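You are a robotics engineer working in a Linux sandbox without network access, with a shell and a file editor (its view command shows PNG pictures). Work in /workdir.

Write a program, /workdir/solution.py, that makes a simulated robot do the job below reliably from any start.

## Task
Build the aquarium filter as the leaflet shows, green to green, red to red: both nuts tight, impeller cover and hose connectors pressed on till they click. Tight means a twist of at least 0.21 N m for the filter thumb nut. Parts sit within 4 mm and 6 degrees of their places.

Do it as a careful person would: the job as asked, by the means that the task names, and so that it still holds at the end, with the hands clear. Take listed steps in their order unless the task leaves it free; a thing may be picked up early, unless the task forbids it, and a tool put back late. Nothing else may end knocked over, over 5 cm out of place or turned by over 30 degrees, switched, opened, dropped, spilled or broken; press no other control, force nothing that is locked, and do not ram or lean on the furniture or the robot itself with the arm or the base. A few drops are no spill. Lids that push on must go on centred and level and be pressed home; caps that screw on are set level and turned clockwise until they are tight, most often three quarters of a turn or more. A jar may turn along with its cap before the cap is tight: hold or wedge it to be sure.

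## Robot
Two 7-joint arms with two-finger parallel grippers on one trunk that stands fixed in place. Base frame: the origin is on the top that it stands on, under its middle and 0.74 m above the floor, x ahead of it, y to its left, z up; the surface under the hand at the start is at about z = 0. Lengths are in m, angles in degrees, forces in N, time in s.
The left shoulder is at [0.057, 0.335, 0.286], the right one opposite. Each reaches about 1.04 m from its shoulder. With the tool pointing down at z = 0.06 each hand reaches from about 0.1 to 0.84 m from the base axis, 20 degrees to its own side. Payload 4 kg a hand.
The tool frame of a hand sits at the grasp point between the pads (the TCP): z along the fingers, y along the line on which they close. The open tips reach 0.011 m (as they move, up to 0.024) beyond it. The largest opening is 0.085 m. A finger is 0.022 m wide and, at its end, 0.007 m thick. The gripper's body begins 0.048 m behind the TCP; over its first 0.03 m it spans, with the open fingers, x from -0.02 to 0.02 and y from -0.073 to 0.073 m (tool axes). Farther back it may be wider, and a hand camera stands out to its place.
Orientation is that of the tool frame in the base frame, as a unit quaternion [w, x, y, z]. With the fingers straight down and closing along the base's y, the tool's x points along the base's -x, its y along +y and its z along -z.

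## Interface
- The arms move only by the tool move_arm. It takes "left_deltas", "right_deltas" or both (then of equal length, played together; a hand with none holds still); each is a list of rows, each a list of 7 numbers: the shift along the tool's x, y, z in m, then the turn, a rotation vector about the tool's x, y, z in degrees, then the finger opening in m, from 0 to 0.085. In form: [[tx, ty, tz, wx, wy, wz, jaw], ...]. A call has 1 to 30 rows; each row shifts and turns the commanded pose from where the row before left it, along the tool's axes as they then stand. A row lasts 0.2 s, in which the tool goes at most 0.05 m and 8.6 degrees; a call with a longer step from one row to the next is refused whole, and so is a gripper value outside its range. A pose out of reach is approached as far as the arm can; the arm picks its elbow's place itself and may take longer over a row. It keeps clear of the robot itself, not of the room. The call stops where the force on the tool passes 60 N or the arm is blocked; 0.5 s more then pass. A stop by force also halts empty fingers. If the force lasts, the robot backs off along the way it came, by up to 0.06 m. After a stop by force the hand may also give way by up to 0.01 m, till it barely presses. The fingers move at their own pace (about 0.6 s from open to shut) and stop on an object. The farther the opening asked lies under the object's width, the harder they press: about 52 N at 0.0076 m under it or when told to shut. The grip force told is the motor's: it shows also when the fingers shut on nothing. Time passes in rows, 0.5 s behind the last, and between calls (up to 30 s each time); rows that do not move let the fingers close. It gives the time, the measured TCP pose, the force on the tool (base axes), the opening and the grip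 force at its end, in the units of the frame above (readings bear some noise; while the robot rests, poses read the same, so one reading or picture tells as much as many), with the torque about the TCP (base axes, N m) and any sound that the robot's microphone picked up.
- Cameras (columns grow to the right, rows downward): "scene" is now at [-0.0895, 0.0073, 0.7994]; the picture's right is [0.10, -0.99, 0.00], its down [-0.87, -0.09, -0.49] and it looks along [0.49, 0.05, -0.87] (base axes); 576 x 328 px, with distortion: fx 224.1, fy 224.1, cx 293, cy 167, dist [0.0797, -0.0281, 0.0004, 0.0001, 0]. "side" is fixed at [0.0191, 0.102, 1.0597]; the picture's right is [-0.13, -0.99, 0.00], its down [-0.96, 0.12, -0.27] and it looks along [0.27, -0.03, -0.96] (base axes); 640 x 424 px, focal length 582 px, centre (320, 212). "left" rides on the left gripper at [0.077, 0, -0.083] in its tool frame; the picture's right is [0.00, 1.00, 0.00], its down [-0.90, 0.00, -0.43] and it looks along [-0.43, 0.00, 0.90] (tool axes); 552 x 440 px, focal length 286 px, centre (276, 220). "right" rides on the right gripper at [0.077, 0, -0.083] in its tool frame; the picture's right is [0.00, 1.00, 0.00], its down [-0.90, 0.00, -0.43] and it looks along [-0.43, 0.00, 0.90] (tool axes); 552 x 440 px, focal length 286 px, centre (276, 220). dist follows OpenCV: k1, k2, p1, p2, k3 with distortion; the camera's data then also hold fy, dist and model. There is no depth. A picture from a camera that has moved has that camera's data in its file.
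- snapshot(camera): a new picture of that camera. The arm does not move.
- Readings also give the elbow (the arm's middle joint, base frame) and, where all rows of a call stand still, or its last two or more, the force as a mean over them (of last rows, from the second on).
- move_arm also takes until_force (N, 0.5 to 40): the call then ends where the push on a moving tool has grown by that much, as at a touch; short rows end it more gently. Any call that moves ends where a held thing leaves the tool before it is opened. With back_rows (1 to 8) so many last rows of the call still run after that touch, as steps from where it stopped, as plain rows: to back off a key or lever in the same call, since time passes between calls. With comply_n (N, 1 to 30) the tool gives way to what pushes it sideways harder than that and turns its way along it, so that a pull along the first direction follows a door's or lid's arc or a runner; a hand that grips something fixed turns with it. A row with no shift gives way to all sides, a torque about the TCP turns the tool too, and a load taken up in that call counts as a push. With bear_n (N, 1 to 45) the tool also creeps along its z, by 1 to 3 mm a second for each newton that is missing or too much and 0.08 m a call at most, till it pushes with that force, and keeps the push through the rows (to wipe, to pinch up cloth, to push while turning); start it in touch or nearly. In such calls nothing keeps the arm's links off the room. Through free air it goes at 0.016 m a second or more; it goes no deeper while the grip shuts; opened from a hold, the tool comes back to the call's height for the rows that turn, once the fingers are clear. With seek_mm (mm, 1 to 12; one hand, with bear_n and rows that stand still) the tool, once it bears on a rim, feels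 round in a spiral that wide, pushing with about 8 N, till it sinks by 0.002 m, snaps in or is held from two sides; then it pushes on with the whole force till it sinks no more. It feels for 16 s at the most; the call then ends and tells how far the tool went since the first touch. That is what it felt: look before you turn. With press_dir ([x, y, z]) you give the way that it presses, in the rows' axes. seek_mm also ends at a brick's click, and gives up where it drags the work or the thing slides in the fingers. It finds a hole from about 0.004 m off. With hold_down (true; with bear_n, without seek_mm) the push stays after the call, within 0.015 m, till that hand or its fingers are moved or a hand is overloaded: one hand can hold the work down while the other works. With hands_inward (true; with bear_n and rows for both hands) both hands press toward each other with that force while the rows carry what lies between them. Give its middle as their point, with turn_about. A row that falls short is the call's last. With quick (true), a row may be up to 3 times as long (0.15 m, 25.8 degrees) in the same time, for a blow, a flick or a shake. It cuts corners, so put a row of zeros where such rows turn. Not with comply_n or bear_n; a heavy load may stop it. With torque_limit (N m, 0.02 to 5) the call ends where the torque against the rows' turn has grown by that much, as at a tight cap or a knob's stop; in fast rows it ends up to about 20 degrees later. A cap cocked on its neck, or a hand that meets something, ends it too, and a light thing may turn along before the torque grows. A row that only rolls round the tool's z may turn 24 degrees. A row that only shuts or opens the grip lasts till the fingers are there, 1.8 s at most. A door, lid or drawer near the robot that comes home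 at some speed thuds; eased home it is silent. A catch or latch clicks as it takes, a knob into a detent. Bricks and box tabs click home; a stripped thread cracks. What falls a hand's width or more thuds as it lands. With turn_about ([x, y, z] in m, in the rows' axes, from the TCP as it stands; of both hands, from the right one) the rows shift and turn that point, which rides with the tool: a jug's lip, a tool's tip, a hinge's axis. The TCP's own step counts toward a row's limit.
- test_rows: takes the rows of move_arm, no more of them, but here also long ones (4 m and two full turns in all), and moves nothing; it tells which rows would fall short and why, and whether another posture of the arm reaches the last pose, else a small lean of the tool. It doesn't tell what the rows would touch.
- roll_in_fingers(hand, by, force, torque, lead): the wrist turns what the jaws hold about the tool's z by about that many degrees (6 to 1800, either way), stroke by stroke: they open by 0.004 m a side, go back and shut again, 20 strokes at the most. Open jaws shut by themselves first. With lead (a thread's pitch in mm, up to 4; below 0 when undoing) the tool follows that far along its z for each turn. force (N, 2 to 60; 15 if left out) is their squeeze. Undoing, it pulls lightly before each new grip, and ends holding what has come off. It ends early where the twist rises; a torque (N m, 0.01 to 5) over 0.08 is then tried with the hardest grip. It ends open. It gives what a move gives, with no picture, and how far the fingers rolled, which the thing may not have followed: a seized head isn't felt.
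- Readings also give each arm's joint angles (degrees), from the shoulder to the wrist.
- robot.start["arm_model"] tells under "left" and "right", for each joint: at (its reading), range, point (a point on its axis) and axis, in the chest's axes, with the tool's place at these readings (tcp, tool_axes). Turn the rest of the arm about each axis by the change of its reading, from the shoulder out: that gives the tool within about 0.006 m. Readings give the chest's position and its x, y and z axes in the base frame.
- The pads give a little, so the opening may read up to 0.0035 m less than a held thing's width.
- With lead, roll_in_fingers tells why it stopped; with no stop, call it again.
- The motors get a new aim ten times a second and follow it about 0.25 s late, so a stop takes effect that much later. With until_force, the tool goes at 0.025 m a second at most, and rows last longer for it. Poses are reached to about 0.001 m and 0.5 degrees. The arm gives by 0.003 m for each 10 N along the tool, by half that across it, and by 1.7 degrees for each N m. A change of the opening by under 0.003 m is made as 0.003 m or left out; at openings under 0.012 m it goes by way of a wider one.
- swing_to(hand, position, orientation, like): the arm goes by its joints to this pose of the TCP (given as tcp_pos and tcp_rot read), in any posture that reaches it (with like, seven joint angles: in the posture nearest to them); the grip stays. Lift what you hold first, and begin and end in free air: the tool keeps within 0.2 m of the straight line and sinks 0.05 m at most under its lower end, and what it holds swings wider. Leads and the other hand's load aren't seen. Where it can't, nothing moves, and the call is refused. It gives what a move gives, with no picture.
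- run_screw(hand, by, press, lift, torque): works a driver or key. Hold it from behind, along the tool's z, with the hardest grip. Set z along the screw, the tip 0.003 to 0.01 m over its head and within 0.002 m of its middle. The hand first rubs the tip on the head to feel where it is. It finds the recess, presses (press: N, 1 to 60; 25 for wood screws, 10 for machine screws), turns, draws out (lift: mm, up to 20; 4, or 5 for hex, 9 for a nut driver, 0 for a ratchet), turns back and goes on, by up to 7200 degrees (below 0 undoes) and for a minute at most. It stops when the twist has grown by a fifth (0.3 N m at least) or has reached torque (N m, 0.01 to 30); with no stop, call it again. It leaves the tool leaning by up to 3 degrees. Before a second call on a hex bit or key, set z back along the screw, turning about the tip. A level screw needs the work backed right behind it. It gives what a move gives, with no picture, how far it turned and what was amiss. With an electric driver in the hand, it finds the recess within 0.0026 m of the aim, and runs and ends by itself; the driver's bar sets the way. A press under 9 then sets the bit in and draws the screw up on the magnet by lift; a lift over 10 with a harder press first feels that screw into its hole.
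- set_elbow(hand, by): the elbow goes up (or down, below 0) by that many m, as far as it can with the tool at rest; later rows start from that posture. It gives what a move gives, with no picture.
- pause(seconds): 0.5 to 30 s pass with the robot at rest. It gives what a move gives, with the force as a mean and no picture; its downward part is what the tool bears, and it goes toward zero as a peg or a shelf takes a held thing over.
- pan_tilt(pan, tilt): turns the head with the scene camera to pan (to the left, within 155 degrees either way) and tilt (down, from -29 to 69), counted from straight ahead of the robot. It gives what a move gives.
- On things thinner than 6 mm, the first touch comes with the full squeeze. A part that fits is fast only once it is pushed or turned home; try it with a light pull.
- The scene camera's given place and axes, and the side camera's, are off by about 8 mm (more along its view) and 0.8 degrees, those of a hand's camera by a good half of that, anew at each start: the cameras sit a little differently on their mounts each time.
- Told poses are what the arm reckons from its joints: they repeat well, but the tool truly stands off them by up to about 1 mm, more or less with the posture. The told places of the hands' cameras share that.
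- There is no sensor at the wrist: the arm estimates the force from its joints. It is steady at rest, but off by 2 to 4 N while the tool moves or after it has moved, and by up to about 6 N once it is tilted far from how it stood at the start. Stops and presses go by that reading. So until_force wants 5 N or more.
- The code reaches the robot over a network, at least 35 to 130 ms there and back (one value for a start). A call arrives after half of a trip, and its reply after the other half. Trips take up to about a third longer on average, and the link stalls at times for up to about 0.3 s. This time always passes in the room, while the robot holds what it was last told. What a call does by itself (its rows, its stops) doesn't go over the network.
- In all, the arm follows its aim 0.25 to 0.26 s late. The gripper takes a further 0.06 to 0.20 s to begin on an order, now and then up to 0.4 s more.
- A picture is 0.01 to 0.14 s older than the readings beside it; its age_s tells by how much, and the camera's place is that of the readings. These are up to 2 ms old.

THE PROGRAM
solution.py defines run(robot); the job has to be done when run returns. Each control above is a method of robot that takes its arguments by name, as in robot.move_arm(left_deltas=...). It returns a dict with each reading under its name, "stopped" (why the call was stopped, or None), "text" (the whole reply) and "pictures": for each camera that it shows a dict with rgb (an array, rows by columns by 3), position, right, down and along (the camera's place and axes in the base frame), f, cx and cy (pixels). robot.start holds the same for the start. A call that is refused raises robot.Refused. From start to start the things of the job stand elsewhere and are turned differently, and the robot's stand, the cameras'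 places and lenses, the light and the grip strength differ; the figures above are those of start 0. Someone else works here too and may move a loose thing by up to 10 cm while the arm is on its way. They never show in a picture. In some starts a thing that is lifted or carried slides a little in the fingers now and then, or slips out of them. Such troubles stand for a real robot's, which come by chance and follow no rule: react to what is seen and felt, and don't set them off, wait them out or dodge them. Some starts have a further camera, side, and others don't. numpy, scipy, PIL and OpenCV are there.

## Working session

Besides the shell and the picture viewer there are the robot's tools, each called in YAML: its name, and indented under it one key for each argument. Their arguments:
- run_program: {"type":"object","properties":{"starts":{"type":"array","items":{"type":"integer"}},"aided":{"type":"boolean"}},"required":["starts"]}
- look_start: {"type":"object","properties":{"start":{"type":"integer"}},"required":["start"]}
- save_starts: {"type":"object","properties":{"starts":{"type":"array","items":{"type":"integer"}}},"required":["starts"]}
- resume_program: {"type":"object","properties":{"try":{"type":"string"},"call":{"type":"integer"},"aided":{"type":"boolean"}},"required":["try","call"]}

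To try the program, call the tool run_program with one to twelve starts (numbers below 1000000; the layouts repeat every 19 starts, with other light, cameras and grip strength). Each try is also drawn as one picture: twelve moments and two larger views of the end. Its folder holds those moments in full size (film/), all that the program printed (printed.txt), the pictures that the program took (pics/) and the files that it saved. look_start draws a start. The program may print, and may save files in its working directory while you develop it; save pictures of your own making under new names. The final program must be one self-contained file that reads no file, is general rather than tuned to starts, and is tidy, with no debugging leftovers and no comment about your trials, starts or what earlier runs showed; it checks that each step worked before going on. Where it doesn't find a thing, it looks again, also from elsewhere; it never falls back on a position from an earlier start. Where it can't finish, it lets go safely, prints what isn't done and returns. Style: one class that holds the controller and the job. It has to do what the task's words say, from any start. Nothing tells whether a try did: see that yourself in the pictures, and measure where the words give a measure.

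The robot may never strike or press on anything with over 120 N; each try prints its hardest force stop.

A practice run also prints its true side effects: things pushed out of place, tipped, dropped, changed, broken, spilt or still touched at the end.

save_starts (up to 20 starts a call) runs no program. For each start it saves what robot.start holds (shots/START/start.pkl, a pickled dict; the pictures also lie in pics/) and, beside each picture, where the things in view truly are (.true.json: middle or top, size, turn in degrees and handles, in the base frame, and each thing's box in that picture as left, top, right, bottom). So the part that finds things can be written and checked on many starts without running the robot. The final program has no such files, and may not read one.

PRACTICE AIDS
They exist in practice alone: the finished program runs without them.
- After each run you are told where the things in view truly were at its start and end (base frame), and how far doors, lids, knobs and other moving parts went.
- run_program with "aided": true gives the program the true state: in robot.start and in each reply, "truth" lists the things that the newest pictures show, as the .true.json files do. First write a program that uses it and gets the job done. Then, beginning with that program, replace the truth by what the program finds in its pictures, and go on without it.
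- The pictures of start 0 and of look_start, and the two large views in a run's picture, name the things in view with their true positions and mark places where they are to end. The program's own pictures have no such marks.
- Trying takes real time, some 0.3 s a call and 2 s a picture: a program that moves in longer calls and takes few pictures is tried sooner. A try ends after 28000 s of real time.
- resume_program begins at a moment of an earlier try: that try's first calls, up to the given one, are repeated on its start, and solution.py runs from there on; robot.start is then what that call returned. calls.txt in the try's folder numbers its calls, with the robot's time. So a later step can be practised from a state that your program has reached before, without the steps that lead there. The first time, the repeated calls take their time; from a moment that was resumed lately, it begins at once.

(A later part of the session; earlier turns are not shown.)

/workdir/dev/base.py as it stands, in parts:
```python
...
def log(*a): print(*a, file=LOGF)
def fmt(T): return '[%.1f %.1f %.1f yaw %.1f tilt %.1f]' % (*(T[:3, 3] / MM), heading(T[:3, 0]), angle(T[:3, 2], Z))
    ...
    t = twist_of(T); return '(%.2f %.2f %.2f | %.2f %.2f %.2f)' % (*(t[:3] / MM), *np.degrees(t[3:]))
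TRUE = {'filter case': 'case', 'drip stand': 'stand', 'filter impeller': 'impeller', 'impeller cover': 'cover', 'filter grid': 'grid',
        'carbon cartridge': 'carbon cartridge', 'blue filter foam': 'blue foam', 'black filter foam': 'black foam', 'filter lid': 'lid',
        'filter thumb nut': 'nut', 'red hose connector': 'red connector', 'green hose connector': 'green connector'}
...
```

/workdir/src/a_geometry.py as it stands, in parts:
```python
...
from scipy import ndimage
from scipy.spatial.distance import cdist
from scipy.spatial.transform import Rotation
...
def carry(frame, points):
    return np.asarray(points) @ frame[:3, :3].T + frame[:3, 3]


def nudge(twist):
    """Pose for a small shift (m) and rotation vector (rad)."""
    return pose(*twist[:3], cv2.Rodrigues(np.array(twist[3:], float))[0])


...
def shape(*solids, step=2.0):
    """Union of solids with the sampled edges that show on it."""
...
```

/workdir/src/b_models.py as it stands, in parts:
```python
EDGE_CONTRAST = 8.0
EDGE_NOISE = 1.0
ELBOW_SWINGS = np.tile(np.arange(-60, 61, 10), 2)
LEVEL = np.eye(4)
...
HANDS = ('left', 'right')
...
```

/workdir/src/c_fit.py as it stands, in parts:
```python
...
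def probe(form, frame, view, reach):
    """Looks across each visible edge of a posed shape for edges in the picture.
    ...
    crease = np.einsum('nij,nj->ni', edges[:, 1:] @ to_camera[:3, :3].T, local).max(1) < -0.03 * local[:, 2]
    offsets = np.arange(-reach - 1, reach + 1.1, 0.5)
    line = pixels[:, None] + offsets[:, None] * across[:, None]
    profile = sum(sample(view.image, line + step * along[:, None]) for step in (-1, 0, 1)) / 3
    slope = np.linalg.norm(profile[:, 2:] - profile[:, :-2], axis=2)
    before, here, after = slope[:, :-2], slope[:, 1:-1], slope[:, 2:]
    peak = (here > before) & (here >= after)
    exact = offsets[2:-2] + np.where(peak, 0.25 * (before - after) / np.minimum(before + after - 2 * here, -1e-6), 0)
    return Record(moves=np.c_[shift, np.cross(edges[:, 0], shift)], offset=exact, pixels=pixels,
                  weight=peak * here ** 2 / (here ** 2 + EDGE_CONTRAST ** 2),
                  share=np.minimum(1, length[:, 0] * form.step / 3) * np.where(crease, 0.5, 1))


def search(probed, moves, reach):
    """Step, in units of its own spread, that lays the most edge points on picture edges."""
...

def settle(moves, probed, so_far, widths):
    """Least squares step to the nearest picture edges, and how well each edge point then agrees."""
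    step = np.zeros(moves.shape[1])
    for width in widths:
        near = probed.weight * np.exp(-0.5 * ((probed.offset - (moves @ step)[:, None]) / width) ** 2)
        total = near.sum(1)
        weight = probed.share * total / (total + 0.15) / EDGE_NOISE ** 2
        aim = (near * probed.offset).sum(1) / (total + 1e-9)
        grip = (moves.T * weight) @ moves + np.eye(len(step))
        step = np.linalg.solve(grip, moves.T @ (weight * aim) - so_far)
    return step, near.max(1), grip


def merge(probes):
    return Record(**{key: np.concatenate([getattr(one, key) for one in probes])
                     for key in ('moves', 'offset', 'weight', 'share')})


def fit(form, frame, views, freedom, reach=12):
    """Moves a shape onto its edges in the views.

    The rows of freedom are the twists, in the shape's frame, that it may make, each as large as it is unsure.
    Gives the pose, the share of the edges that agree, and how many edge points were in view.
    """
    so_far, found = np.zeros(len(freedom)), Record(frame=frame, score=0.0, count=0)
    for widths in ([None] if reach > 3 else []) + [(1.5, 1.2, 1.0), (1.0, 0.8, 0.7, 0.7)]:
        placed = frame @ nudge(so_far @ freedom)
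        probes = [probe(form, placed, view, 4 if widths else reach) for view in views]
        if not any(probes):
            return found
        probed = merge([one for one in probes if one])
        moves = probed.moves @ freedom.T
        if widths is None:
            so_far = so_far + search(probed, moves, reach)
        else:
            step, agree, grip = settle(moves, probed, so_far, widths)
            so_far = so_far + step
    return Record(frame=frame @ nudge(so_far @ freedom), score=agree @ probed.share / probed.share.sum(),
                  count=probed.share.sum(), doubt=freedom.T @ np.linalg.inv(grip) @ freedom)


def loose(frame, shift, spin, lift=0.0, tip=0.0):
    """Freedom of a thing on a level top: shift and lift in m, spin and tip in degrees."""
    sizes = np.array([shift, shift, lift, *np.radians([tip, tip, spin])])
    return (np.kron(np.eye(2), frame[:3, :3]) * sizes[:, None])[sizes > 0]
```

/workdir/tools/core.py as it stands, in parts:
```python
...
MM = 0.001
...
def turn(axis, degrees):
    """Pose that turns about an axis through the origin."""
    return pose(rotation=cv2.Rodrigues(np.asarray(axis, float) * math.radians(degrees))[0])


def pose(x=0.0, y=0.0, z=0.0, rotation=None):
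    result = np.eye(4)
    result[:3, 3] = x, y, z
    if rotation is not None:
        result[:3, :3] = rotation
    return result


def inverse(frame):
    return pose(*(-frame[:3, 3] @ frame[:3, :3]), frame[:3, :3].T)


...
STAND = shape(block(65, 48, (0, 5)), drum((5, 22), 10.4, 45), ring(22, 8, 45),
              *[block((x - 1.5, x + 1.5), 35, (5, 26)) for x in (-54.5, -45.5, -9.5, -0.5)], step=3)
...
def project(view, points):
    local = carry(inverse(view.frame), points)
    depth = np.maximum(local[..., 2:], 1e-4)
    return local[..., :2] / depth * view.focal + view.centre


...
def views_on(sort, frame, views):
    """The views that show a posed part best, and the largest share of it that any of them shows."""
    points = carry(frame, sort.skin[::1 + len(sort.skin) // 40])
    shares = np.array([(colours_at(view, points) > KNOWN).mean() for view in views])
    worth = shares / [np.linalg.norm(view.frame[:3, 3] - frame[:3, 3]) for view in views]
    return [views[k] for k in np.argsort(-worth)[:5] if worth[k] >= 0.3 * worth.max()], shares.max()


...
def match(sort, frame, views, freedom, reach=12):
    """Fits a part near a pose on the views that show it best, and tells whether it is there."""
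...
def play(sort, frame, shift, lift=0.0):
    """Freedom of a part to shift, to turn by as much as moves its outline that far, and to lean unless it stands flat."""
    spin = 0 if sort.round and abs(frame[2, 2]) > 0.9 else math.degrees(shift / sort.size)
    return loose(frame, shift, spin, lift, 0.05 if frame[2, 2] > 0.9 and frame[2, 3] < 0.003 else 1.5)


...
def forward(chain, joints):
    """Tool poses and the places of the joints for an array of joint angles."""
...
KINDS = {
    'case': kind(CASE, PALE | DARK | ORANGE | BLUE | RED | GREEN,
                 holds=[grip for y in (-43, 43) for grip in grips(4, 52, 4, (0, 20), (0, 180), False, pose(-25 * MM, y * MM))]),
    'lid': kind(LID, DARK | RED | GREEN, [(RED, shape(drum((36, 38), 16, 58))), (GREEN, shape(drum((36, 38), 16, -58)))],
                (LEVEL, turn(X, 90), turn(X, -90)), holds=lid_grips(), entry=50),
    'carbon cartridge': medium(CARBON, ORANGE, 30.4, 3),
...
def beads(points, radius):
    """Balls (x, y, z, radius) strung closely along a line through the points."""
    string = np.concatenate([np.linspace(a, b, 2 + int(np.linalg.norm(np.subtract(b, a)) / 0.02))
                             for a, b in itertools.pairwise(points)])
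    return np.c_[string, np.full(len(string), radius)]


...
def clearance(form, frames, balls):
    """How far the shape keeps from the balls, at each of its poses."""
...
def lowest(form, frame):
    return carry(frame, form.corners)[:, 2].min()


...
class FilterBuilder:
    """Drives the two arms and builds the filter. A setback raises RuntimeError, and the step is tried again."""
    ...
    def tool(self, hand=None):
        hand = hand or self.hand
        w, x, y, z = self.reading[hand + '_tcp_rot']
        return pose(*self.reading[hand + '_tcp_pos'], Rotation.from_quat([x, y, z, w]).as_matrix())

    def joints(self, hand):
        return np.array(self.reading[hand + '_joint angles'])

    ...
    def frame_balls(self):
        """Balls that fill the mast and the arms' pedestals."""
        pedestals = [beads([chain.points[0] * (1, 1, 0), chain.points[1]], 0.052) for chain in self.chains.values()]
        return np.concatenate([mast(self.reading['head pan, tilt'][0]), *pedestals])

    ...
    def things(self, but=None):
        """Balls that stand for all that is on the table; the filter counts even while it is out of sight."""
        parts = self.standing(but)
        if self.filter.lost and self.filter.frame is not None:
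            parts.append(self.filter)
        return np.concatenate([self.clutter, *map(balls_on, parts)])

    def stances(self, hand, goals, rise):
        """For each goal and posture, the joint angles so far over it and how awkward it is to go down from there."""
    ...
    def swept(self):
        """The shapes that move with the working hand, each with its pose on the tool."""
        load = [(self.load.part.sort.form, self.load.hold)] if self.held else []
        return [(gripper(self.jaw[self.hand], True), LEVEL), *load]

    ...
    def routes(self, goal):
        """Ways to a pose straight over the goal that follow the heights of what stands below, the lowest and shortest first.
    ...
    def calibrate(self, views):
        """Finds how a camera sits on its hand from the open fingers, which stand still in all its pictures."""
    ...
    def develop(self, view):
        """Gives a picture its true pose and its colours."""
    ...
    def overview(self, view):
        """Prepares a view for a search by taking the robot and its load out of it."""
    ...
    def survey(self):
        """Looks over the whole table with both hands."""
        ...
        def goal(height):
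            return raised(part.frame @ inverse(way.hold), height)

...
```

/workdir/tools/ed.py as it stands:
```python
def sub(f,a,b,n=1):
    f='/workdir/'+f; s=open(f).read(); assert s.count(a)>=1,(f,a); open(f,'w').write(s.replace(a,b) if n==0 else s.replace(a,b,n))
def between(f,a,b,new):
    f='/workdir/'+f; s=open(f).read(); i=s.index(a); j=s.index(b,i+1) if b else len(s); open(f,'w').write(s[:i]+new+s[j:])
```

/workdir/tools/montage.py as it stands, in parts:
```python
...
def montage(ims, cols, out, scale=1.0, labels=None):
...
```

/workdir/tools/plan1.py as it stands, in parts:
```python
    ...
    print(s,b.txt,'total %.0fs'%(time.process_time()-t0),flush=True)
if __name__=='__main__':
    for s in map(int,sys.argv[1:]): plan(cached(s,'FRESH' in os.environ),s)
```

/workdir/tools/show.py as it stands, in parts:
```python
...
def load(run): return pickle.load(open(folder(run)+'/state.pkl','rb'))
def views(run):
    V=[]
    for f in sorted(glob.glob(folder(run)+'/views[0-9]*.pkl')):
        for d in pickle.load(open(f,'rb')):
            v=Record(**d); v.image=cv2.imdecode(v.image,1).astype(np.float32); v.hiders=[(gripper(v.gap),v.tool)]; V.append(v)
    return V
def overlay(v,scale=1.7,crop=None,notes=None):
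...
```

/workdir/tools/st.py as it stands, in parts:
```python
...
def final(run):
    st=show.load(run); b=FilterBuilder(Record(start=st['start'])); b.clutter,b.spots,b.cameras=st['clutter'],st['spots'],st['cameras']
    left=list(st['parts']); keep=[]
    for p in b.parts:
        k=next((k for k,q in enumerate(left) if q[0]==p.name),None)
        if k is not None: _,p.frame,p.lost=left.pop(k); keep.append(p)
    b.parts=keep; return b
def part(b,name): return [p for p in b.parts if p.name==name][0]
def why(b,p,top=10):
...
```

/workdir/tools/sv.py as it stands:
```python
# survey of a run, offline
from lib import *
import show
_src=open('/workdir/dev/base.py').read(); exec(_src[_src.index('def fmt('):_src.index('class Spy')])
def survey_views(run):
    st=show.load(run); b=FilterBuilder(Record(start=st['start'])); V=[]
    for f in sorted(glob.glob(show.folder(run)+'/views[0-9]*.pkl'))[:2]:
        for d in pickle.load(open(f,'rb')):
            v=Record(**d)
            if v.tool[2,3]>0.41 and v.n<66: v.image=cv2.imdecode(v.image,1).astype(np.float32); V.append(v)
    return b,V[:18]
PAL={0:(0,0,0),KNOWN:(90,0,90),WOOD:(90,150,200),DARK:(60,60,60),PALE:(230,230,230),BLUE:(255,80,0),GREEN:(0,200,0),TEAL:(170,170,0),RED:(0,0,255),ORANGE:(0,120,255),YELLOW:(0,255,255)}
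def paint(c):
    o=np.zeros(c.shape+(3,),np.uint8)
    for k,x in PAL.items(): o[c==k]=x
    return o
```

View /workdir/runs/017_start86/film.png

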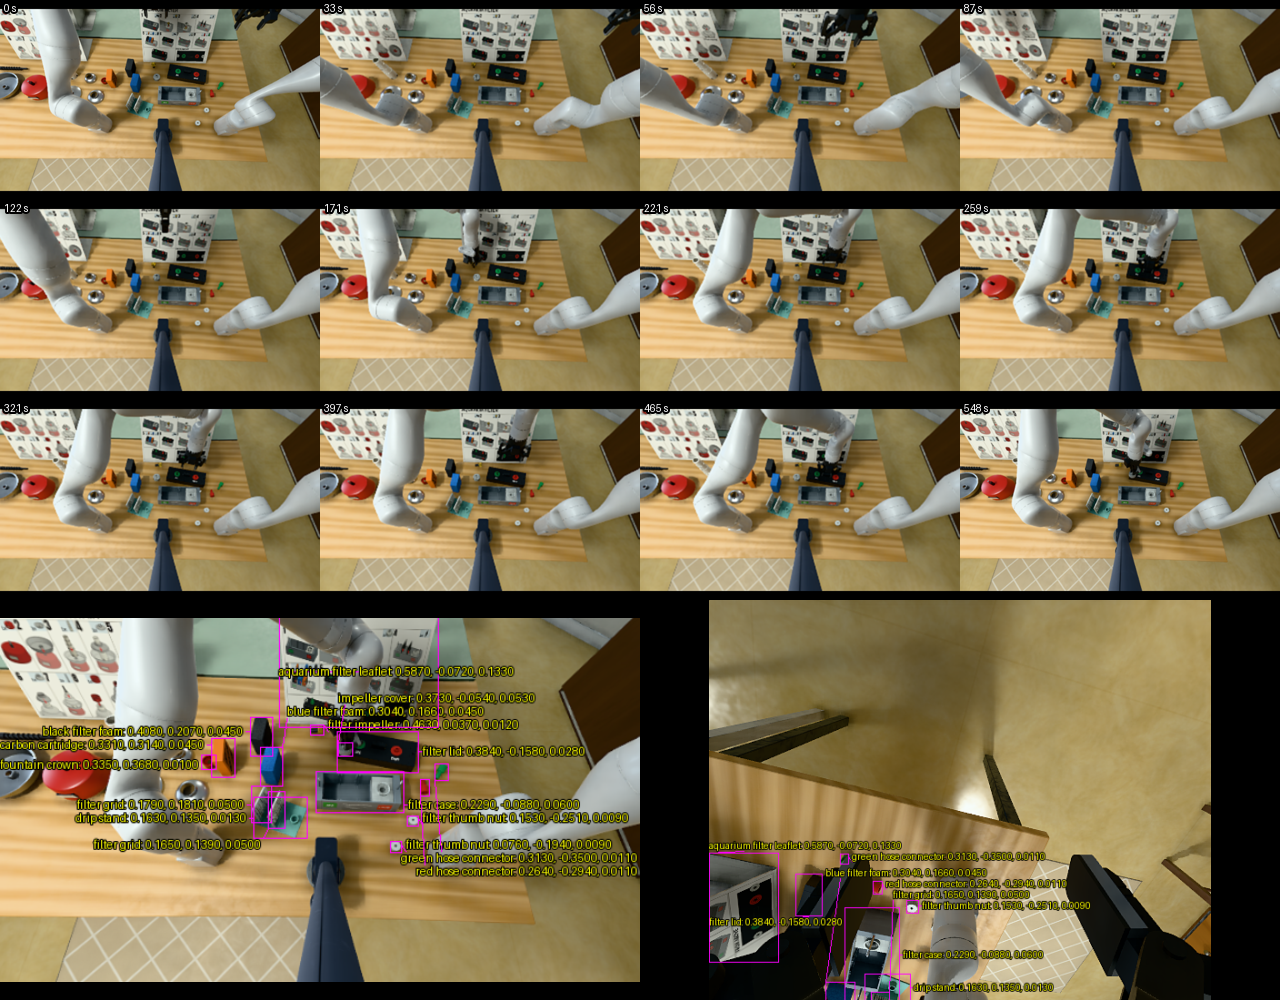

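```bash
cd /workdir
cat > tools/slips.py <<'EOF'
import glob,re,sys
tot=0;n=0
for f in sorted(glob.glob('/workdir/runs/0[1-9]*/log.txt')):
    if int(f.split('/')[3][:3])<int(sys.argv[1]): continue
    L=open(f).read().split('\n'); part=None; t0=None; picks=0; out=[]
    for i,l in enumerate(L):
        m=re.match(r'pick (\w+(?: \w+)?) (left|right)',l)
        if m: part=m.group(1); picks+=1; t0=None; calls=0
        m=re.match(r'   #(\d+) t(\d+) (\w+) .*-> \[([^]]*)\].* gap ([\d.]+) (\d+)N',l)
        if m and part:
            if t0 is None and int(m.group(6))>2: t0=int(m.group(2)); p0=m.group(4)
            elif t0 is not None and 'left the tool' in l:
                tr=next((x.strip() for x in L[i:i+30] if 'TRUTH' in x),'')
                out.append('   %s #%s dt %d %s from %s at %s | %s'%(part,m.group(1),int(m.group(2))-t0,m.group(3),p0,m.group(4),tr[:90])); part=None
    tot+=picks;n+=len(out); print(f.split('/')[3],'picks',picks); print('\n'.join(out)) if out else 0
print(tot,n)
EOF
python3 tools/slips.py 11
```

```text
011_start38 picks 9
011_start41 picks 20
   blue foam #227 dt 1 move_arm from 358.5, 195.7, 86.0 at 358.8, 196.0, 112.1 | TRUTH #242 blue filter foam now [0.197, 0.073, 0.051] 154.0 0 was [0.358, 0.196, 0.045]
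011_start48 picks 7
   grid #249 dt 7 swing_to from 179.2, 182.6, 89.0 at 231.0, 45.6, 253.4 | TRUTH #251 filter grid now [0.325, -0.031, 0.02] -15.0 66 was [0.165, 0.139, 0.05]
011_start52 picks 9
012_start29 picks 12
   nut #462 dt 4 move_arm from 226.5, -217.2, 138.0 at 227.2, -217.5, 205.5 | TRUTH #464 filter thumb nut now [0.222, -0.249, 0.115] 39.0 0 was [0.224, -0.218, 0.115]
012_start30 picks 0
012_start31 picks 11
   nut #390 dt 5 move_arm from 315.1, 59.5, 137.8 at 315.2, 59.2, 200.6 | TRUTH #392 filter thumb nut now [0.342, 0.07, 0.114] 107.0 0 was [0.315, 0.061, 0.114]
012_start32 picks 13
   black foam #313 dt 2 move_arm from 406.0, -4.9, 82.2 at 406.4, -5.6, 112.6 | TRUTH #329 black filter foam now [0.287, -0.171, 0.051] -91.0 0 was [0.406, -0.006, 0.045]
   lid #350 dt 5 move_arm from 429.0, -355.6, 61.0 at 429.1, -356.0, 91.0 | 
   nut #483 dt 6 swing_to from 281.6, -142.4, 136.9 at 284.7, -138.0, 206.5 | TRUTH #485 filter thumb nut now [0.272, -0.099, 0.119] 149.0 1 was [0.281, -0.14, 0.114]
012_start33 picks 10
   carbon cartridge #242 dt 2 move_arm from 396.8, 19.7, 82.0 at 397.2, 19.5, 112.7 | 
012_start34 picks 7
012_start35 picks 10
012_start36 picks 16
   nut #401 dt 4 move_arm from 351.8, 45.0, 137.1 at 352.8, 45.4, 202.6 | TRUTH #403 filter thumb nut now [0.379, 0.041, 0.114] 92.0 0 was [0.352, 0.043, 0.114]
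012_start37 picks 17
   nut #489 dt 6 swing_to from 295.5, -149.1, 137.5 at 296.3, -148.9, 204.4 | TRUTH #490 green hose connector now [0.611, -1.561, -0.716] -61.0 0 was [0.328, -1.153, -0
012_start45 picks 6
   impeller #70 dt 2 move_arm from 285.6, 233.7, 59.5 at 285.5, 233.3, 89.3 | 
012_start46 picks 0
012_start60 picks 12
   nut #365 dt 6 swing_to from 319.0, 9.5, 137.3 at 319.9, 8.5, 207.5 | TRUTH #367 filter thumb nut now [0.344, -0.007, 0.114] -16.0 0 was [0.319, 0.012, 0.114]
   nut #438 dt 4 move_arm from 153.6, 104.7, 138.7 at 153.1, 104.7, 203.0 | TRUTH #440 filter thumb nut now [0.121, 0.117, 0.114] 22.0 0 was [0.152, 0.102, 0.115]
013_start32 picks 0
014_start33 picks 0
015_start39 picks 22
015_start40 picks 29
   blue foam #277 dt 1 move_arm from 493.1, -123.1, 90.2 at 493.3, -122.5, 119.2 | TRUTH #279 blue filter foam now [0.509, -0.12, 0.045] 103.0 0 was [0.505, -0.119, 0.045]
   blue foam #351 dt 2 move_arm from 341.4, -261.2, 86.7 at 341.2, -261.9, 116.5 | 
015_start42 picks 5
   impeller #273 dt 138 swing_to from 105.4, 141.7, 30.1 at 234.1, 79.9, 423.6 | TRUTH #275 filter impeller now [-0.026, 0.282, 0.012] 70.0 76 was [0.099, 0.129, 0.012]
   impeller #313 dt 20 swing_to from -27.4, 264.7, 30.8 at 97.3, 189.1, 413.4 | TRUTH #315 filter impeller now [0.199, 0.089, 0.012] 1.0 76 was [-0.026, 0.282, 0.012]
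015_start43 picks 19
015_start44 picks 9
   black foam #273 dt 9 swing_to from 464.3, 391.8, 86.0 at 410.5, 174.0, 240.7 | TRUTH #275 black filter foam now [0.353, 0.211, 0.02] -72.0 90 was [0.464, 0.392, 0.045]
015_start47 picks 10
015_start50 picks 8
015_start53 picks 13
   red connector #485 dt 8 move_arm from 406.2, -289.3, 26.7 at 405.7, -289.1, 239.6 | TRUTH #487 red hose connector now [0.719, -1.095, -0.729] 42.0 101 was [0.405, -0.292, 0.0
015_start55 picks 20
   nut #377 dt 9 swing_to from 159.6, -200.3, 27.4 at 273.0, -129.8, 201.3 | TRUTH #379 filter thumb nut now [0.264, -0.135, 0.009] -134.0 0 was [0.159, -0.201, 0.009]
   red connector #485 dt 14 swing_to from 302.2, -199.0, 26.1 at 316.6, -178.5, 258.3 | TRUTH #487 red hose connector now [0.208, -0.112, 0.011] 141.0 101 was [0.304, -0.198, 0.0
   red connector #555 dt 14 swing_to from 218.5, -172.6, 27.5 at 218.1, -172.5, 319.5 | TRUTH #557 red hose connector now [0.253, -0.322, 0.011] 155.0 101 was [0.216, -0.171, 0.0
015_start56 picks 8
015_start57 picks 28
   lid #305 dt 3 move_arm from 440.3, -37.4, 60.0 at 440.7, -37.8, 193.0 | TRUTH #307 filter lid now [0.445, -0.035, 0.028] 103.0 0 was [0.44, -0.038, 0.028]
   lid #336 dt 5 move_arm from 444.5, -34.2, 60.8 at 444.8, -34.7, 91.4 | TRUTH #360 filter lid now [0.44, -0.033, 0.028] 101.0 0 was [0.445, -0.035, 0.028]
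   nut #804 dt 7 swing_to from 220.6, -200.6, 26.1 at 321.1, -44.2, 211.3 | TRUTH #806 filter thumb nut now [0.255, -0.138, 0.009] 169.0 0 was [0.219, -0.2, 0.009]
015_start79 picks 8
016_start30 picks 0
017_start84 picks 4
   impeller #86 dt 2 move_arm from 402.4, 121.4, 59.8 at 401.9, 121.0, 90.1 | 
017_start86 picks 13
   impeller #73 dt 4 move_arm from 453.8, 66.4, 59.8 at 451.8, 65.0, 140.0 | TRUTH #75 filter impeller now [0.463, 0.037, 0.012] -5.0 76 was [0.454, 0.067, 0.022]
   lid #341 dt 1 move_arm from 370.9, -140.2, 60.7 at 369.4, -140.8, 90.4 | 
017_start87 picks 4
017_start89 picks 2
361 28
```

```bash
cd /workdir && grep -n "^15[0-4]\|^14[4-9]" runs/017_start84/calls.txt | cut -c1-300 | head -12; cat > /tmp/t1.py <<'EOF'
import sys; sys.path.insert(0,'/workdir/tools')
from st import *
b=final('017_start84'); p=part(b,'cover'); V=show.views('017_start84'); v=[v for v in V if v.n==148][0]
name,hold,grip,score=v.load; print(fmt(v.tool),v.tool[:3,:3].round(2))
b.hand='right'; b.load=Record(part=p,hand='right',hold=hold,grip=grip,sure=True); b.jaw['right']=0.04
frame=pose(0.1,-0.17)@turn(Z,180); goal=frame@inverse(hold); print(fmt(goal),goal[:3,:3].round(2))
b.aims['right']=v.tool
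R=b.routes(goal)
for r in R:
    rooms=[clearance(form, r @ hold, b.bodies['right']) for form, hold in b.swept()]
    print(len(r),'top %.2f'%r[:,2,3].max(),[(np.array([x[0],x.min(),x[-1]])/MM).round().tolist() for x in rooms])
for h in (0.2,0.28,0.36):
    (ends,), (cost,) = b.stances('right', [goal], h-goal[2,3]); (st,),(c0,)=b.stances('right',[v.tool],h-v.tool[2,3])
    j0=st[c0.argmin()]; print(h,'start',j0.round())
    for k in np.argsort(cost)[:4]:
        path=forward(b.chains['right'],np.linspace(j0,ends[k],30))[0]; balls=b.things(); balls=balls[balls[:,2]>0.04]
        print('   ',ends[k].round(),'%.1f'%cost[k],[( round(min(lowest(form, frame) for frame in path @ hold)/MM), round(clearance(form, path @ hold, others).min()/MM)) for (form, hold), others in zip(b.swept(), (balls, np.r_[balls, b.bodies['right']]))])
EOF
python3 /tmp/t1.py
```

```text
144:144 343.8 s move_arm
145:145 345.1 s move_arm
146:146 346.3 s move_arm
147:147 347.4 s pause
148:148 347.6 s snapshot
149:149 347.8 s test_rows
150:150 349.5 s move_arm
151:151 350.5 s move_arm
152:152 351.5 s move_arm
153:153 352.6 s move_arm
154:154 353.6 s move_arm
[151.9 -343.4 54.3 yaw -179.9 tilt 125.0] [[-0.57 -0.   -0.82]
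 [-0.    1.   -0.  ]
 [ 0.82  0.   -0.57]]
[88.4 -170.0 23.2 yaw -0.0 tilt 125.0] [[ 0.57 -0.    0.82]
 [-0.   -1.   -0.  ]
 [ 0.82 -0.   -0.57]]
26 top 0.14 [[16.0, -68.0, 36.0], [7.0, -52.0, 40.0]]
26 top 0.14 [[16.0, -46.0, 36.0], [7.0, -60.0, 40.0]]
26 top 0.14 [[16.0, -81.0, 38.0], [7.0, 1.0, 40.0]]
26 top 0.15 [[16.0, -45.0, 38.0], [7.0, -2.0, 40.0]]
26 top 0.14 [[16.0, -60.0, 36.0], [7.0, -57.0, 40.0]]
26 top 0.14 [[16.0, -69.0, 36.0], [7.0, -49.0, 40.0]]
26 top 0.16 [[16.0, -95.0, 38.0], [7.0, 7.0, 40.0]]
26 top 0.16 [[16.0, -42.0, 38.0], [7.0, 7.0, 40.0]]
26 top 0.14 [[16.0, -62.0, 36.0], [7.0, -39.0, 40.0]]
26 top 0.14 [[16.0, -72.0, 36.0], [7.0, -38.0, 40.0]]
26 top 0.20 [[16.0, -39.0, 39.0], [7.0, -2.0, 40.0]]
26 top 0.20 [[16.0, -79.0, 39.0], [7.0, 1.0, 40.0]]
26 top 0.16 [[16.0, -33.0, 38.0], [7.0, 7.0, 40.0]]
26 top 0.20 [[16.0, -43.0, 39.0], [7.0, -59.0, 40.0]]
26 top 0.20 [[16.0, -37.0, 39.0], [7.0, 7.0, 40.0]]
26 top 0.20 [[16.0, -69.0, 39.0], [7.0, -50.0, 40.0]]
26 top 0.20 [[16.0, -70.0, 39.0], [7.0, 7.0, 40.0]]
26 top 0.16 [[16.0, -85.0, 38.0], [7.0, 7.0, 40.0]]
26 top 0.20 [[16.0, -20.0, 39.0], [7.0, 7.0, 40.0]]
26 top 0.20 [[16.0, -68.0, 39.0], [7.0, -51.0, 40.0]]
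26 top 0.20 [[16.0, -27.0, 39.0], [7.0, 7.0, 40.0]]
26 top 0.20 [[16.0, -59.0, 39.0], [7.0, -59.0, 40.0]]
26 top 0.28 [[16.0, -17.0, 38.0], [7.0, 7.0, 40.0]]
26 top 0.28 [[16.0, -36.0, 38.0], [7.0, 7.0, 40.0]]
26 top 0.20 [[16.0, -68.0, 39.0], [7.0, -38.0, 40.0]]
26 top 0.20 [[16.0, -63.0, 39.0], [7.0, -40.0, 40.0]]
26 top 0.28 [[16.0, -9.0, 39.0], [7.0, 7.0, 40.0]]
26 top 0.28 [[16.0, 16.0, 39.0], [7.0, 7.0, 40.0]]
0.2 start [-37.  39. -50. 123.  12.  86. 152.]
    [ 144.   23.    0.  136.   30.   72. -168.] 2.5 [(142, 27), (144, 6)]
    [   2.  -34. -122.  135.   19.   60. -136.] 2.9 [(173, 40), (167, 7)]
    [   8.  -40. -111.  135.   13.   57. -125.] 2.9 [(174, 40), (168, 7)]
    [  -8.  -28. -137.  135.   25.   63. -147.] 3.0 [(173, 40), (167, 7)]
0.28 start [  45.   29.   66.  120.   -2.   99. -149.]
    [ 144.   10.    0.  130.   29.   89. -158.] 2.5 [(257, 40), (256, 0)]
    [ 112.   14.  -38.  129.   30.   94. -167.] 2.6 [(256, 40), (254, -3)]
    [  19.  -26. -104.  129.   23.   76. -129.] 2.9 [(232, 40), (226, 5)]
    [  22.  -33.  -94.  129.   18.   73. -119.] 2.9 [(231, 40), (224, 6)]
0.36 start [  33.   12.   42.  112.    3.  114. -167.]
    [ 144.    1.    0.  121.   30.  105. -149.] 2.5 [(333, 40), (331, 24)]
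    [  80.    8.  -70.  120.   31.  109. -157.] 2.6 [(331, 40), (330, 25)]
    [  36.  -22.  -85.  119.   26.   90. -122.] 2.9 [(315, 40), (308, 24)]
    [  35.  -29.  -79.  119.   23.   86. -113.] 2.9 [(313, 40), (305, 23)]
```

```bash
cd /workdir
sed -n 60,208p src/a_geometry.py; cat > tools/det2.py <<'EOF'
# survey detection scores on all recorded surveys: true part's score, and the best wrong one
from sv import *
import time, re
def load_any(key):
    if key.startswith('010'):
        d=pickle.load(open(glob.glob(f'/workdir/runs/{key}/survey.pkl')[-1],'rb')); b=FilterBuilder(Record(start=d['start'])); V=[]
        for e in d['views']:
            v=Record(**e); v.image=cv2.imdecode(v.image,1).astype(np.float32)
            v.body=np.concatenate([b.frame_balls()]+[beads(forward(b.chains[h],v.joints[h])[1][1:6],0.05) for h in HANDS]); V.append(v)
        return b,V
    return survey_views(key)
_src=open('/workdir/dev/base.py').read(); exec(_src[_src.index('TRUE = {'):_src.index('class Spy')])
def truths(V):
    T=[]
    for v in V:
        for t in v.truth or []:
            if t['name'] in TRUE and not any(u['name']==t['name'] and np.linalg.norm(np.subtract(u['centre'],t['centre']))<0.01 for u in T): T.append(t)
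    return T
if __name__=='__main__':
  for key in sys.argv[1:]:
    b,V=load_any(key); b.tour=lambda hand,goals:[v for v in V if v.hand==hand]; out=[]; _hunt=core.hunt
    def spy(sort,views,*a):
        f=_hunt(sort,views,*a); out.append((sort,f)); return f
    core.hunt=spy; t0=time.process_time(); b.survey(); core.hunt=_hunt; T=truths(V); txt=''
    for p,(s,f) in zip(b.parts,out):
        if not f: txt+=' %s:LOST'%p.name[:5]; continue
        c=carry(f.frame,s.middle if p.name not in('case','stand') else [0,0,0.06 if p.name=='case' else 0.013]); e=min([np.linalg.norm(c-t['centre'])/MM for t in T if TRUE[t['name']]==p.name],default=-1)
        txt+=' %s %.2f/%.0f%s'%(p.name[:3],f.score,e,'!!!' if e>5 else '')
    print(key[4:],txt,'%.0fs'%(time.process_time()-t0),flush=True)
EOF
cat > /tmp/e1.py <<'EOF'
import sys; sys.path.insert(0,'/workdir/tools')
from ed import *
sub('src/c_fit.py', "offset=exact, pixels=pixels,", "across=across, offset=exact, pixels=pixels,")
between('src/c_fit.py', "def settle(", "def merge(", '''def settle(moves, probed, so_far, widths):
    """Least squares step to the nearest picture edges, and how well each edge point then agrees."""
    step, so_far = np.zeros(moves.shape[1]), np.pad(so_far, (0, moves.shape[1] - len(so_far)))
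    for width in widths:
        near = probed.weight * np.exp(-0.5 * ((probed.offset - (moves @ step)[:, None]) / width) ** 2)
        total = near.sum(1)
        weight = probed.share * total / (total + 0.15)
        aim = (near * probed.offset).sum(1) / (total + 1e-9)
        step = np.linalg.solve((moves.T * weight) @ moves + np.eye(len(step)), moves.T @ (weight * aim) - so_far)
    return step, near.max(1)


''')
between('src/c_fit.py', "def fit(", "def loose(", '''def fit(form, frame, views, freedom, reach=12):
    """Moves a shape onto its edges in the views, which may each be a little off the others.

    The rows of freedom are the twists, in the shape's frame, that it may make, each as large as it is unsure.
    Gives the pose, the share of the edges that agree, and how many edge points were in view.
    """
    so_far = np.zeros(len(freedom))
    for widths in (None, (1.5, 1.2, 1.0), (1.0, 0.8, 0.7, 0.7)):
        placed = frame @ nudge(so_far @ freedom)
        probes = list(filter(None, (probe(form, placed, view, 4 if widths else reach) for view in views)))
        if not probes:
            return Record(frame=frame, score=0.0, count=0)
        probed = merge(probes)
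        moves = probed.moves @ freedom.T
        if widths:
            slack = VIEW_SLACK * (len(probes) > 1) * block_diag(*[one.across for one in probes])
            step, agree = settle(np.c_[moves, slack], probed, so_far, widths)
        else:
            step = search(probed, moves, reach)
        so_far = so_far + step[:len(so_far)]
    return Record(frame=frame @ nudge(so_far @ freedom), score=agree @ probed.share / probed.share.sum(), count=probed.share.sum())


''')
sub('src/b_models.py', "EDGE_NOISE = 1.0\n", "VIEW_SLACK = 0.5\n")
sub('src/a_geometry.py', "from scipy.spatial.distance", "from scipy.linalg import block_diag\nfrom scipy.spatial.distance")
EOF
python3 /tmp/e1.py; grep -n "reach=\|, [0-3])$\|\.doubt" src/*.py dev/trace.py | head; export OMP_NUM_THREADS=1; (python3 tools/det2.py 017_start87 017_start89 017_start84 015_start39 015_start40 015_start42 & python3 tools/det2.py 017_start86 015_start43 015_start44 015_start47 015_start50 015_start53; wait)
```

```text
def rows_between(start, goal, count, jaw):
    """Rows that lead the tool straight from one pose to another."""
    twist = twist_of(inverse(start) @ goal)
    return [[*(twist[:3] @ nudge(twist * k / count)[:3, :3] / count).tolist(), *np.degrees(twist[3:] / count).tolist(), jaw]
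            for k in range(count)]


def heading(vector):
    return math.degrees(math.atan2(vector[1], vector[0]))


def angle(first, second):
    return math.degrees(math.atan2(np.linalg.norm(np.cross(first, second)), np.dot(first, second)))


# ---------------------------------------------------------------- shapes (sizes in mm)

def span(size):
    return np.array((-size, size) if np.isscalar(size) else size, float) * MM


def block(x, y, z, frame=np.eye(4), drawn=True):
    """Box; each extent is a range or a half size. Only drawn solids lend their edges to a fit."""
    ends = np.array([span(x), span(y), span(z)])
    return Record(frame=frame @ pose(*ends.mean(1)), half=np.diff(ends)[:, 0] / 2, radii=None, drawn=drawn)


def drum(z, radius, x=0, y=0, drawn=True):
    """Upright cylinder, or cone if two radii are given."""
    radii, ends = np.broadcast_to(np.array(radius, float) * MM, 2), span(z)
    half = np.array([radii.mean(), radii.mean(), (ends[1] - ends[0]) / 2])
    return Record(frame=pose(x * MM, y * MM, ends.mean()), half=half, radii=radii, drawn=drawn)


def ring(z, radius, x=0, y=0):
    """Circle on a level face: the rim of a hole or of a painted disc."""
    return drum((z, z), radius, x, y)


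def corners(solid):
    return carry(solid.frame, solid.half * list(itertools.product((-1, 1), repeat=3)))


def outline(solid, step):
    """Points on a solid's edges, each with the normals of the two faces that meet there."""
    rows = []
    if solid.radii is None:
        for along, first, second in ((0, 1, 2), (1, 2, 0), (2, 0, 1)):
            count = max(1, round(2 * solid.half[along] / step))
            places = np.outer((np.arange(count) + 0.5) * 2 / count - 1, np.eye(3)[along])
            for a, b in itertools.product((-1, 1), repeat=2):
                one, other = a * np.eye(3)[first], b * np.eye(3)[second]
                rows += [((place + one + other) * solid.half, one, other) for place in places]
    else:
        for side, radius in list(zip((-1, 1), solid.radii))[0 if solid.half[2] else 1:]:
            for phi in np.linspace(0, 2 * np.pi, max(12, round(2 * np.pi * radius / step)), endpoint=False):
                out = np.array([math.cos(phi), math.sin(phi), 0])
                rows.append((out * radius + side * solid.half[2] * Z, out, side * Z))
    rows = np.array(rows) @ solid.frame[:3, :3].T
    rows[:, 0] += solid.frame[:3, 3]
    return rows


def shape(*solids, step=2.0):
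    """Union of solids with the sampled edges that show on it."""
    bodies = [solid for solid in solids if solid.half[2] > 0]
    made = Record(solids=solids, step=step * MM,
                  frames=np.array([inverse(solid.frame) for solid in bodies]),
                  halves=np.array([solid.half for solid in bodies]),
                  round=np.array([solid.radii is not None for solid in bodies]))
    edges = [np.zeros((0, 3, 3))]
    for solid in solids:
        if solid.drawn:
            rows = outline(solid, made.step)
            if solid.half[2]:
                filled = sum(distance(made, rows[:, 0] + 0.3 * MM * (a * rows[:, 1] + b * rows[:, 2])) < 0
                             for a, b in ((1, 1), (1, -1), (-1, 1)))
                rows = rows[filled % 2 == 0]
            edges.append(rows)
    made.edges = np.concatenate(edges)
    made.corners = np.concatenate([corners(solid) for solid in bodies])
    return made


def lines(*ends, step=1.5):
    """Shape that consists of bare edges, each given by its two ends."""
    made, edges = shape(block(0.1, 0.1, 0.1), step=step), []
    for start, end in np.array(ends) * MM:
        length = np.linalg.norm(end - start)
        frame = Rotation.align_vectors([(end - start) / length], [Z])[0].as_matrix()
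        edges += [(point, frame[:, 0], frame[:, 1]) for point in np.linspace(start, end, round(length / made.step))]
    made.edges = np.array(edges)
    return made


def skin(form, step=6 * MM):
    """Points all over a shape's surface."""
    low, high = form.corners.min(0), form.corners.max(0)
    axes = [np.linspace(a, b, 2 + int((b - a) / step)) for a, b in zip(low, high)]
    points = np.stack(np.meshgrid(*axes), -1).reshape(-1, 3)
    return np.r_[points[np.abs(distance(form, points) + step / 2) < step * 0.51], form.edges[:, 0]]


def in_solids(form, points):
    """Points in the frame of each solid of a shape."""
    return points @ form.frames[:, :3, :3].transpose(0, 2, 1) + form.frames[:, None, :3, 3]


def distance(form, points):
    """Signed distance of points from a shape."""
    local = np.abs(in_solids(form, points))
    local[form.round, :, 0] = np.hypot(local[form.round, :, 0], local[form.round, :, 1])
    local[form.round, :, 1] = -1
    beyond = local - form.halves[:, None]
    return (np.linalg.norm(np.maximum(beyond, 0), axis=2) + np.minimum(beyond.max(2), 0)).min(0)


def hidden(form, points, eye, swell):
    """Which points the shape, swollen by so much, hides from the eye."""
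    start = in_solids(form, points)
    way = in_solids(form, eye[None]) - start + 1e-12
    half = np.maximum(form.halves + swell, 1e-6)[:, None]
    one, other = (-half - start) / way, (half - start) / way
    enter, leave = np.minimum(one, other), np.maximum(one, other)
    flat, drift = start[form.round, :, :2], way[form.round, :, :2]
    a, b = (drift ** 2).sum(2), (flat * drift).sum(2)
    root = np.sqrt(np.maximum(b ** 2 - a * ((flat ** 2).sum(2) - half[form.round, :, 0] ** 2), 0))
    enter[form.round, :, 0], leave[form.round, :, 0] = (-b - root) / a, (-b + root) / a
    return (np.maximum(enter.max(2), 0) < np.minimum(leave.min(2), 1)).any(0)


def edges_from(form, eye):
    """Edge points and their face normals that show from the eye, the sides of round solids included."""
    edges = [form.edges]
    for solid in form.solids:
        if solid.drawn and solid.radii is not None and solid.half[2] > form.step / 2:
            local = eye - solid.frame[:3, 3]
            spread = math.acos(min(1.0, solid.half[0] / (math.hypot(*local[:2]) + 1e-9)))
            count = max(1, round(2 * solid.half[2] / form.step))
            share = (np.arange(count)[:, None] + 0.5) / count
            for phi in math.atan2(local[1], local[0]) + np.array([-spread, spread]):
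                out = np.array([math.cos(phi), math.sin(phi), 0])
                low, high = (out * solid.radii[:, None] + np.outer((-1, 1), Z) * solid.half[2])
                points = solid.frame[:3, 3] + low + share * (high - low)
                normals = np.broadcast_to([out, np.cross(Z, out)], (count, 2, 3))
                edges.append(np.concatenate([points[:, None], normals], 1))
    edges = np.concatenate(edges)
    return edges[~hidden(form, edges[:, 0], eye, -0.25 * MM)]
src/a_geometry.py:161:    points = np.stack(np.meshgrid(*axes), -1).reshape(-1, 3)
src/b_models.py:5:ELBOW_SWINGS = np.tile(np.arange(-60, 61, 10), 2)
src/c_fit.py:45:    lens = np.concatenate([np.broadcast_to(np.eye(2), (len(local), 2, 2)), -local[:, :2, None] / local[:, 2:, None]], 2)
src/c_fit.py:59:    exact = offsets[2:-2] + np.where(peak, 0.25 * (before - after) / np.minimum(before + after - 2 * here, -1e-6), 0)
src/c_fit.py:74:        field = np.max([value * padded[:, k:k + weight.shape[1]] for k, value in enumerate(bell)], 0)
src/c_fit.py:110:def fit(form, frame, views, freedom, reach=12):
src/d_find.py:9:    return WOOD_COLOUR / np.median(pixels[(abs(hue - 35) < 12) & (abs(strength - 0.55) < 0.25) & (value > 0.25)], 0)
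src/d_find.py:35:            cv2.fillConvexPoly(mask, cv2.convexHull(np.rint(project(view, points)).astype(np.int32)), 1)
src/d_find.py:68:            around = grown(cut, 3) & ~grown(cut, 1)
src/d_find.py:109:def match(sort, frame, views, freedom, reach=12):
start87  cas 0.70/1 lid 0.68/1 car 0.72/1 blu 0.79/1 bla 0.66/1 sta 0.44/0 gri 0.71/2 gri 0.72/0 cov 0.70/1 nut 0.80/2 nut 0.76/1 imp 0.52/1 red 0.61/2 gre 0.57/2 35s
start86  cas 0.79/0 lid 0.80/1 car 0.81/1 blu 0.87/1 bla 0.87/1 sta 0.62/1 gri 0.88/0 gri 0.84/2 cov 0.84/1 nut 0.81/1 nut 0.81/1 imp 0.74/1 red 0.72/1 gre 0.70/1 35s
start89  cas 0.71/2 lid 0.82/1 car 0.79/1 blu 0.86/1 bla 0.85/1 sta 0.62/2 gri 0.76/2 gri 0.72/1 cov 0.72/1 nut 0.81/1 nut 0.65/3 imp 0.67/2 red 0.72/2 gre 0.64/3 36s
start43  cas 0.78/1 lid 0.83/1 car 0.79/1 blu 0.87/1 bla 0.83/1 sta 0.59/1 gri 0.90/2 gri 0.74/2 cov 0.86/2 nut 0.81/1 nut 0.80/1 imp 0.76/3 red 0.75/1 gre 0.75/3 36s
start84  cas 0.75/0 lid 0.80/1 car 0.80/0 blu 0.85/1 bla 0.83/1 sta 0.60/0 gri 0.79/2 gri 0.76/2 cov 0.79/1 nut 0.84/1 nut 0.79/1 imp 0.73/1 red 0.70/1 gre 0.69/1 35s
start39  cas 0.72/1 lid 0.69/1 car 0.70/2 blu 0.79/2 bla 0.74/2 sta 0.52/1 gri 0.75/2 gri 0.82/2 cov 0.82/2 nut 0.78/2 nut 0.74/2 imp 0.62/2 red 0.67/2 gre 0.67/1 36s
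start40  cas 0.70/2 lid 0.80/2 car 0.71/2 blu 0.85/2 bla 0.86/2 sta 0.61/2 gri 0.89/1 gri 0.86/0 cov 0.79/1 nut 0.82/2 nut 0.82/2 imp 0.76/1 red 0.71/4 gre 0.66/1 34sTraceback (most recent call last):
  File "/workdir/tools/det2.py", line 21, in <module>
    b,V=load_any(key); b.tour=lambda hand,goals:[v for v in V if v.hand==hand]; out=[]; _hunt=core.hunt
        ~~~~~~~~^^^^^
  File "/workdir/tools/det2.py", line 11, in load_any
    return survey_views(key)
  File "/workdir/tools/sv.py", line 6, in survey_views
    st=show.load(run); b=FilterBuilder(Record(start=st['start'])); V=[]
  File "/workdir/tools/show.py", line 3, in load
    def load(run): return pickle.load(open(folder(run)+'/state.pkl','rb'))
                                      ~~~~^^^^^^^^^^^^^^^^^^^^^^^^^^^^^^^
FileNotFoundError: [Errno 2] No such file or directory: '/workdir/runs/015_start44/state.pkl'
Traceback (most recent call last):
  File "/workdir/tools/det2.py", line 21, in <module>
    b,V=load_any(key); b.tour=lambda hand,goals:[v for v in V if v.hand==hand]; out=[]; _hunt=core.hunt
        ~~~~~~~~^^^^^
  File "/workdir/tools/det2.py", line 11, in load_any
    return survey_views(key)
  File "/workdir/tools/sv.py", line 6, in survey_views
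    st=show.load(run); b=FilterBuilder(Record(start=st['start'])); V=[]
  File "/workdir/tools/show.py", line 3, in load
    def load(run): return pickle.load(open(folder(run)+'/state.pkl','rb'))
                                      ~~~~^^^^^^^^^^^^^^^^^^^^^^^^^^^^^^^
FileNotFoundError: [Errno 2] No such file or directory: '/workdir/runs/015_start42/state.pkl'
```

```bash
cd /workdir && ls runs/015_start*/state.pkl runs/012_start*/state.pkl | tr '\n' ' '; cat > /tmp/t1.py <<'EOF'
import sys; sys.path.insert(0,'/workdir/tools')
from sv import *
b,V=survey_views('017_start87')
for h in HANDS: b.cameras[h]=b.calibrate([v for v in V if v.hand==h])
V=[b.overview(b.develop(v)) for v in V]
sort=KINDS['stand']; f=pose(0.1704,0.1935)@turn(Z,-102.3)
W=views_on(sort,f,V)[0]
ims=[]
for v in W+[v for v in V if v.n==24]:
    m=fit(STAND,f,[v],play(sort,f,0.002),6); print(v.n,m.score)
    c=project(v,carry(f,[[0,0,0.02]]))[0]; ims.append(show.overlay(v,3.5,tuple(np.r_[c-70,c+70]),[(STAND,m.frame)]))
montage(ims,3,'/workdir/view/a.png',1)
EOF
python3 /tmp/t1.py
```

```text
runs/012_start29/state.pkl runs/012_start30/state.pkl runs/012_start31/state.pkl runs/012_start32/state.pkl runs/012_start33/state.pkl runs/012_start34/state.pkl runs/012_start35/state.pkl runs/012_start36/state.pkl runs/012_start37/state.pkl runs/012_start45/state.pkl runs/012_start46/state.pkl runs/012_start60/state.pkl runs/015_start39/state.pkl runs/015_start40/state.pkl runs/015_start43/state.pkl runs/015_start53/state.pkl runs/015_start55/state.pkl runs/015_start57/state.pkl runs/015_start79/state.pkl 58 0.4483538394152697
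52 0.47796644596850063
40 0.49981626879429525
43 0.5370407393408058
30 0.522087757645089
24 0.5247072115550852
```

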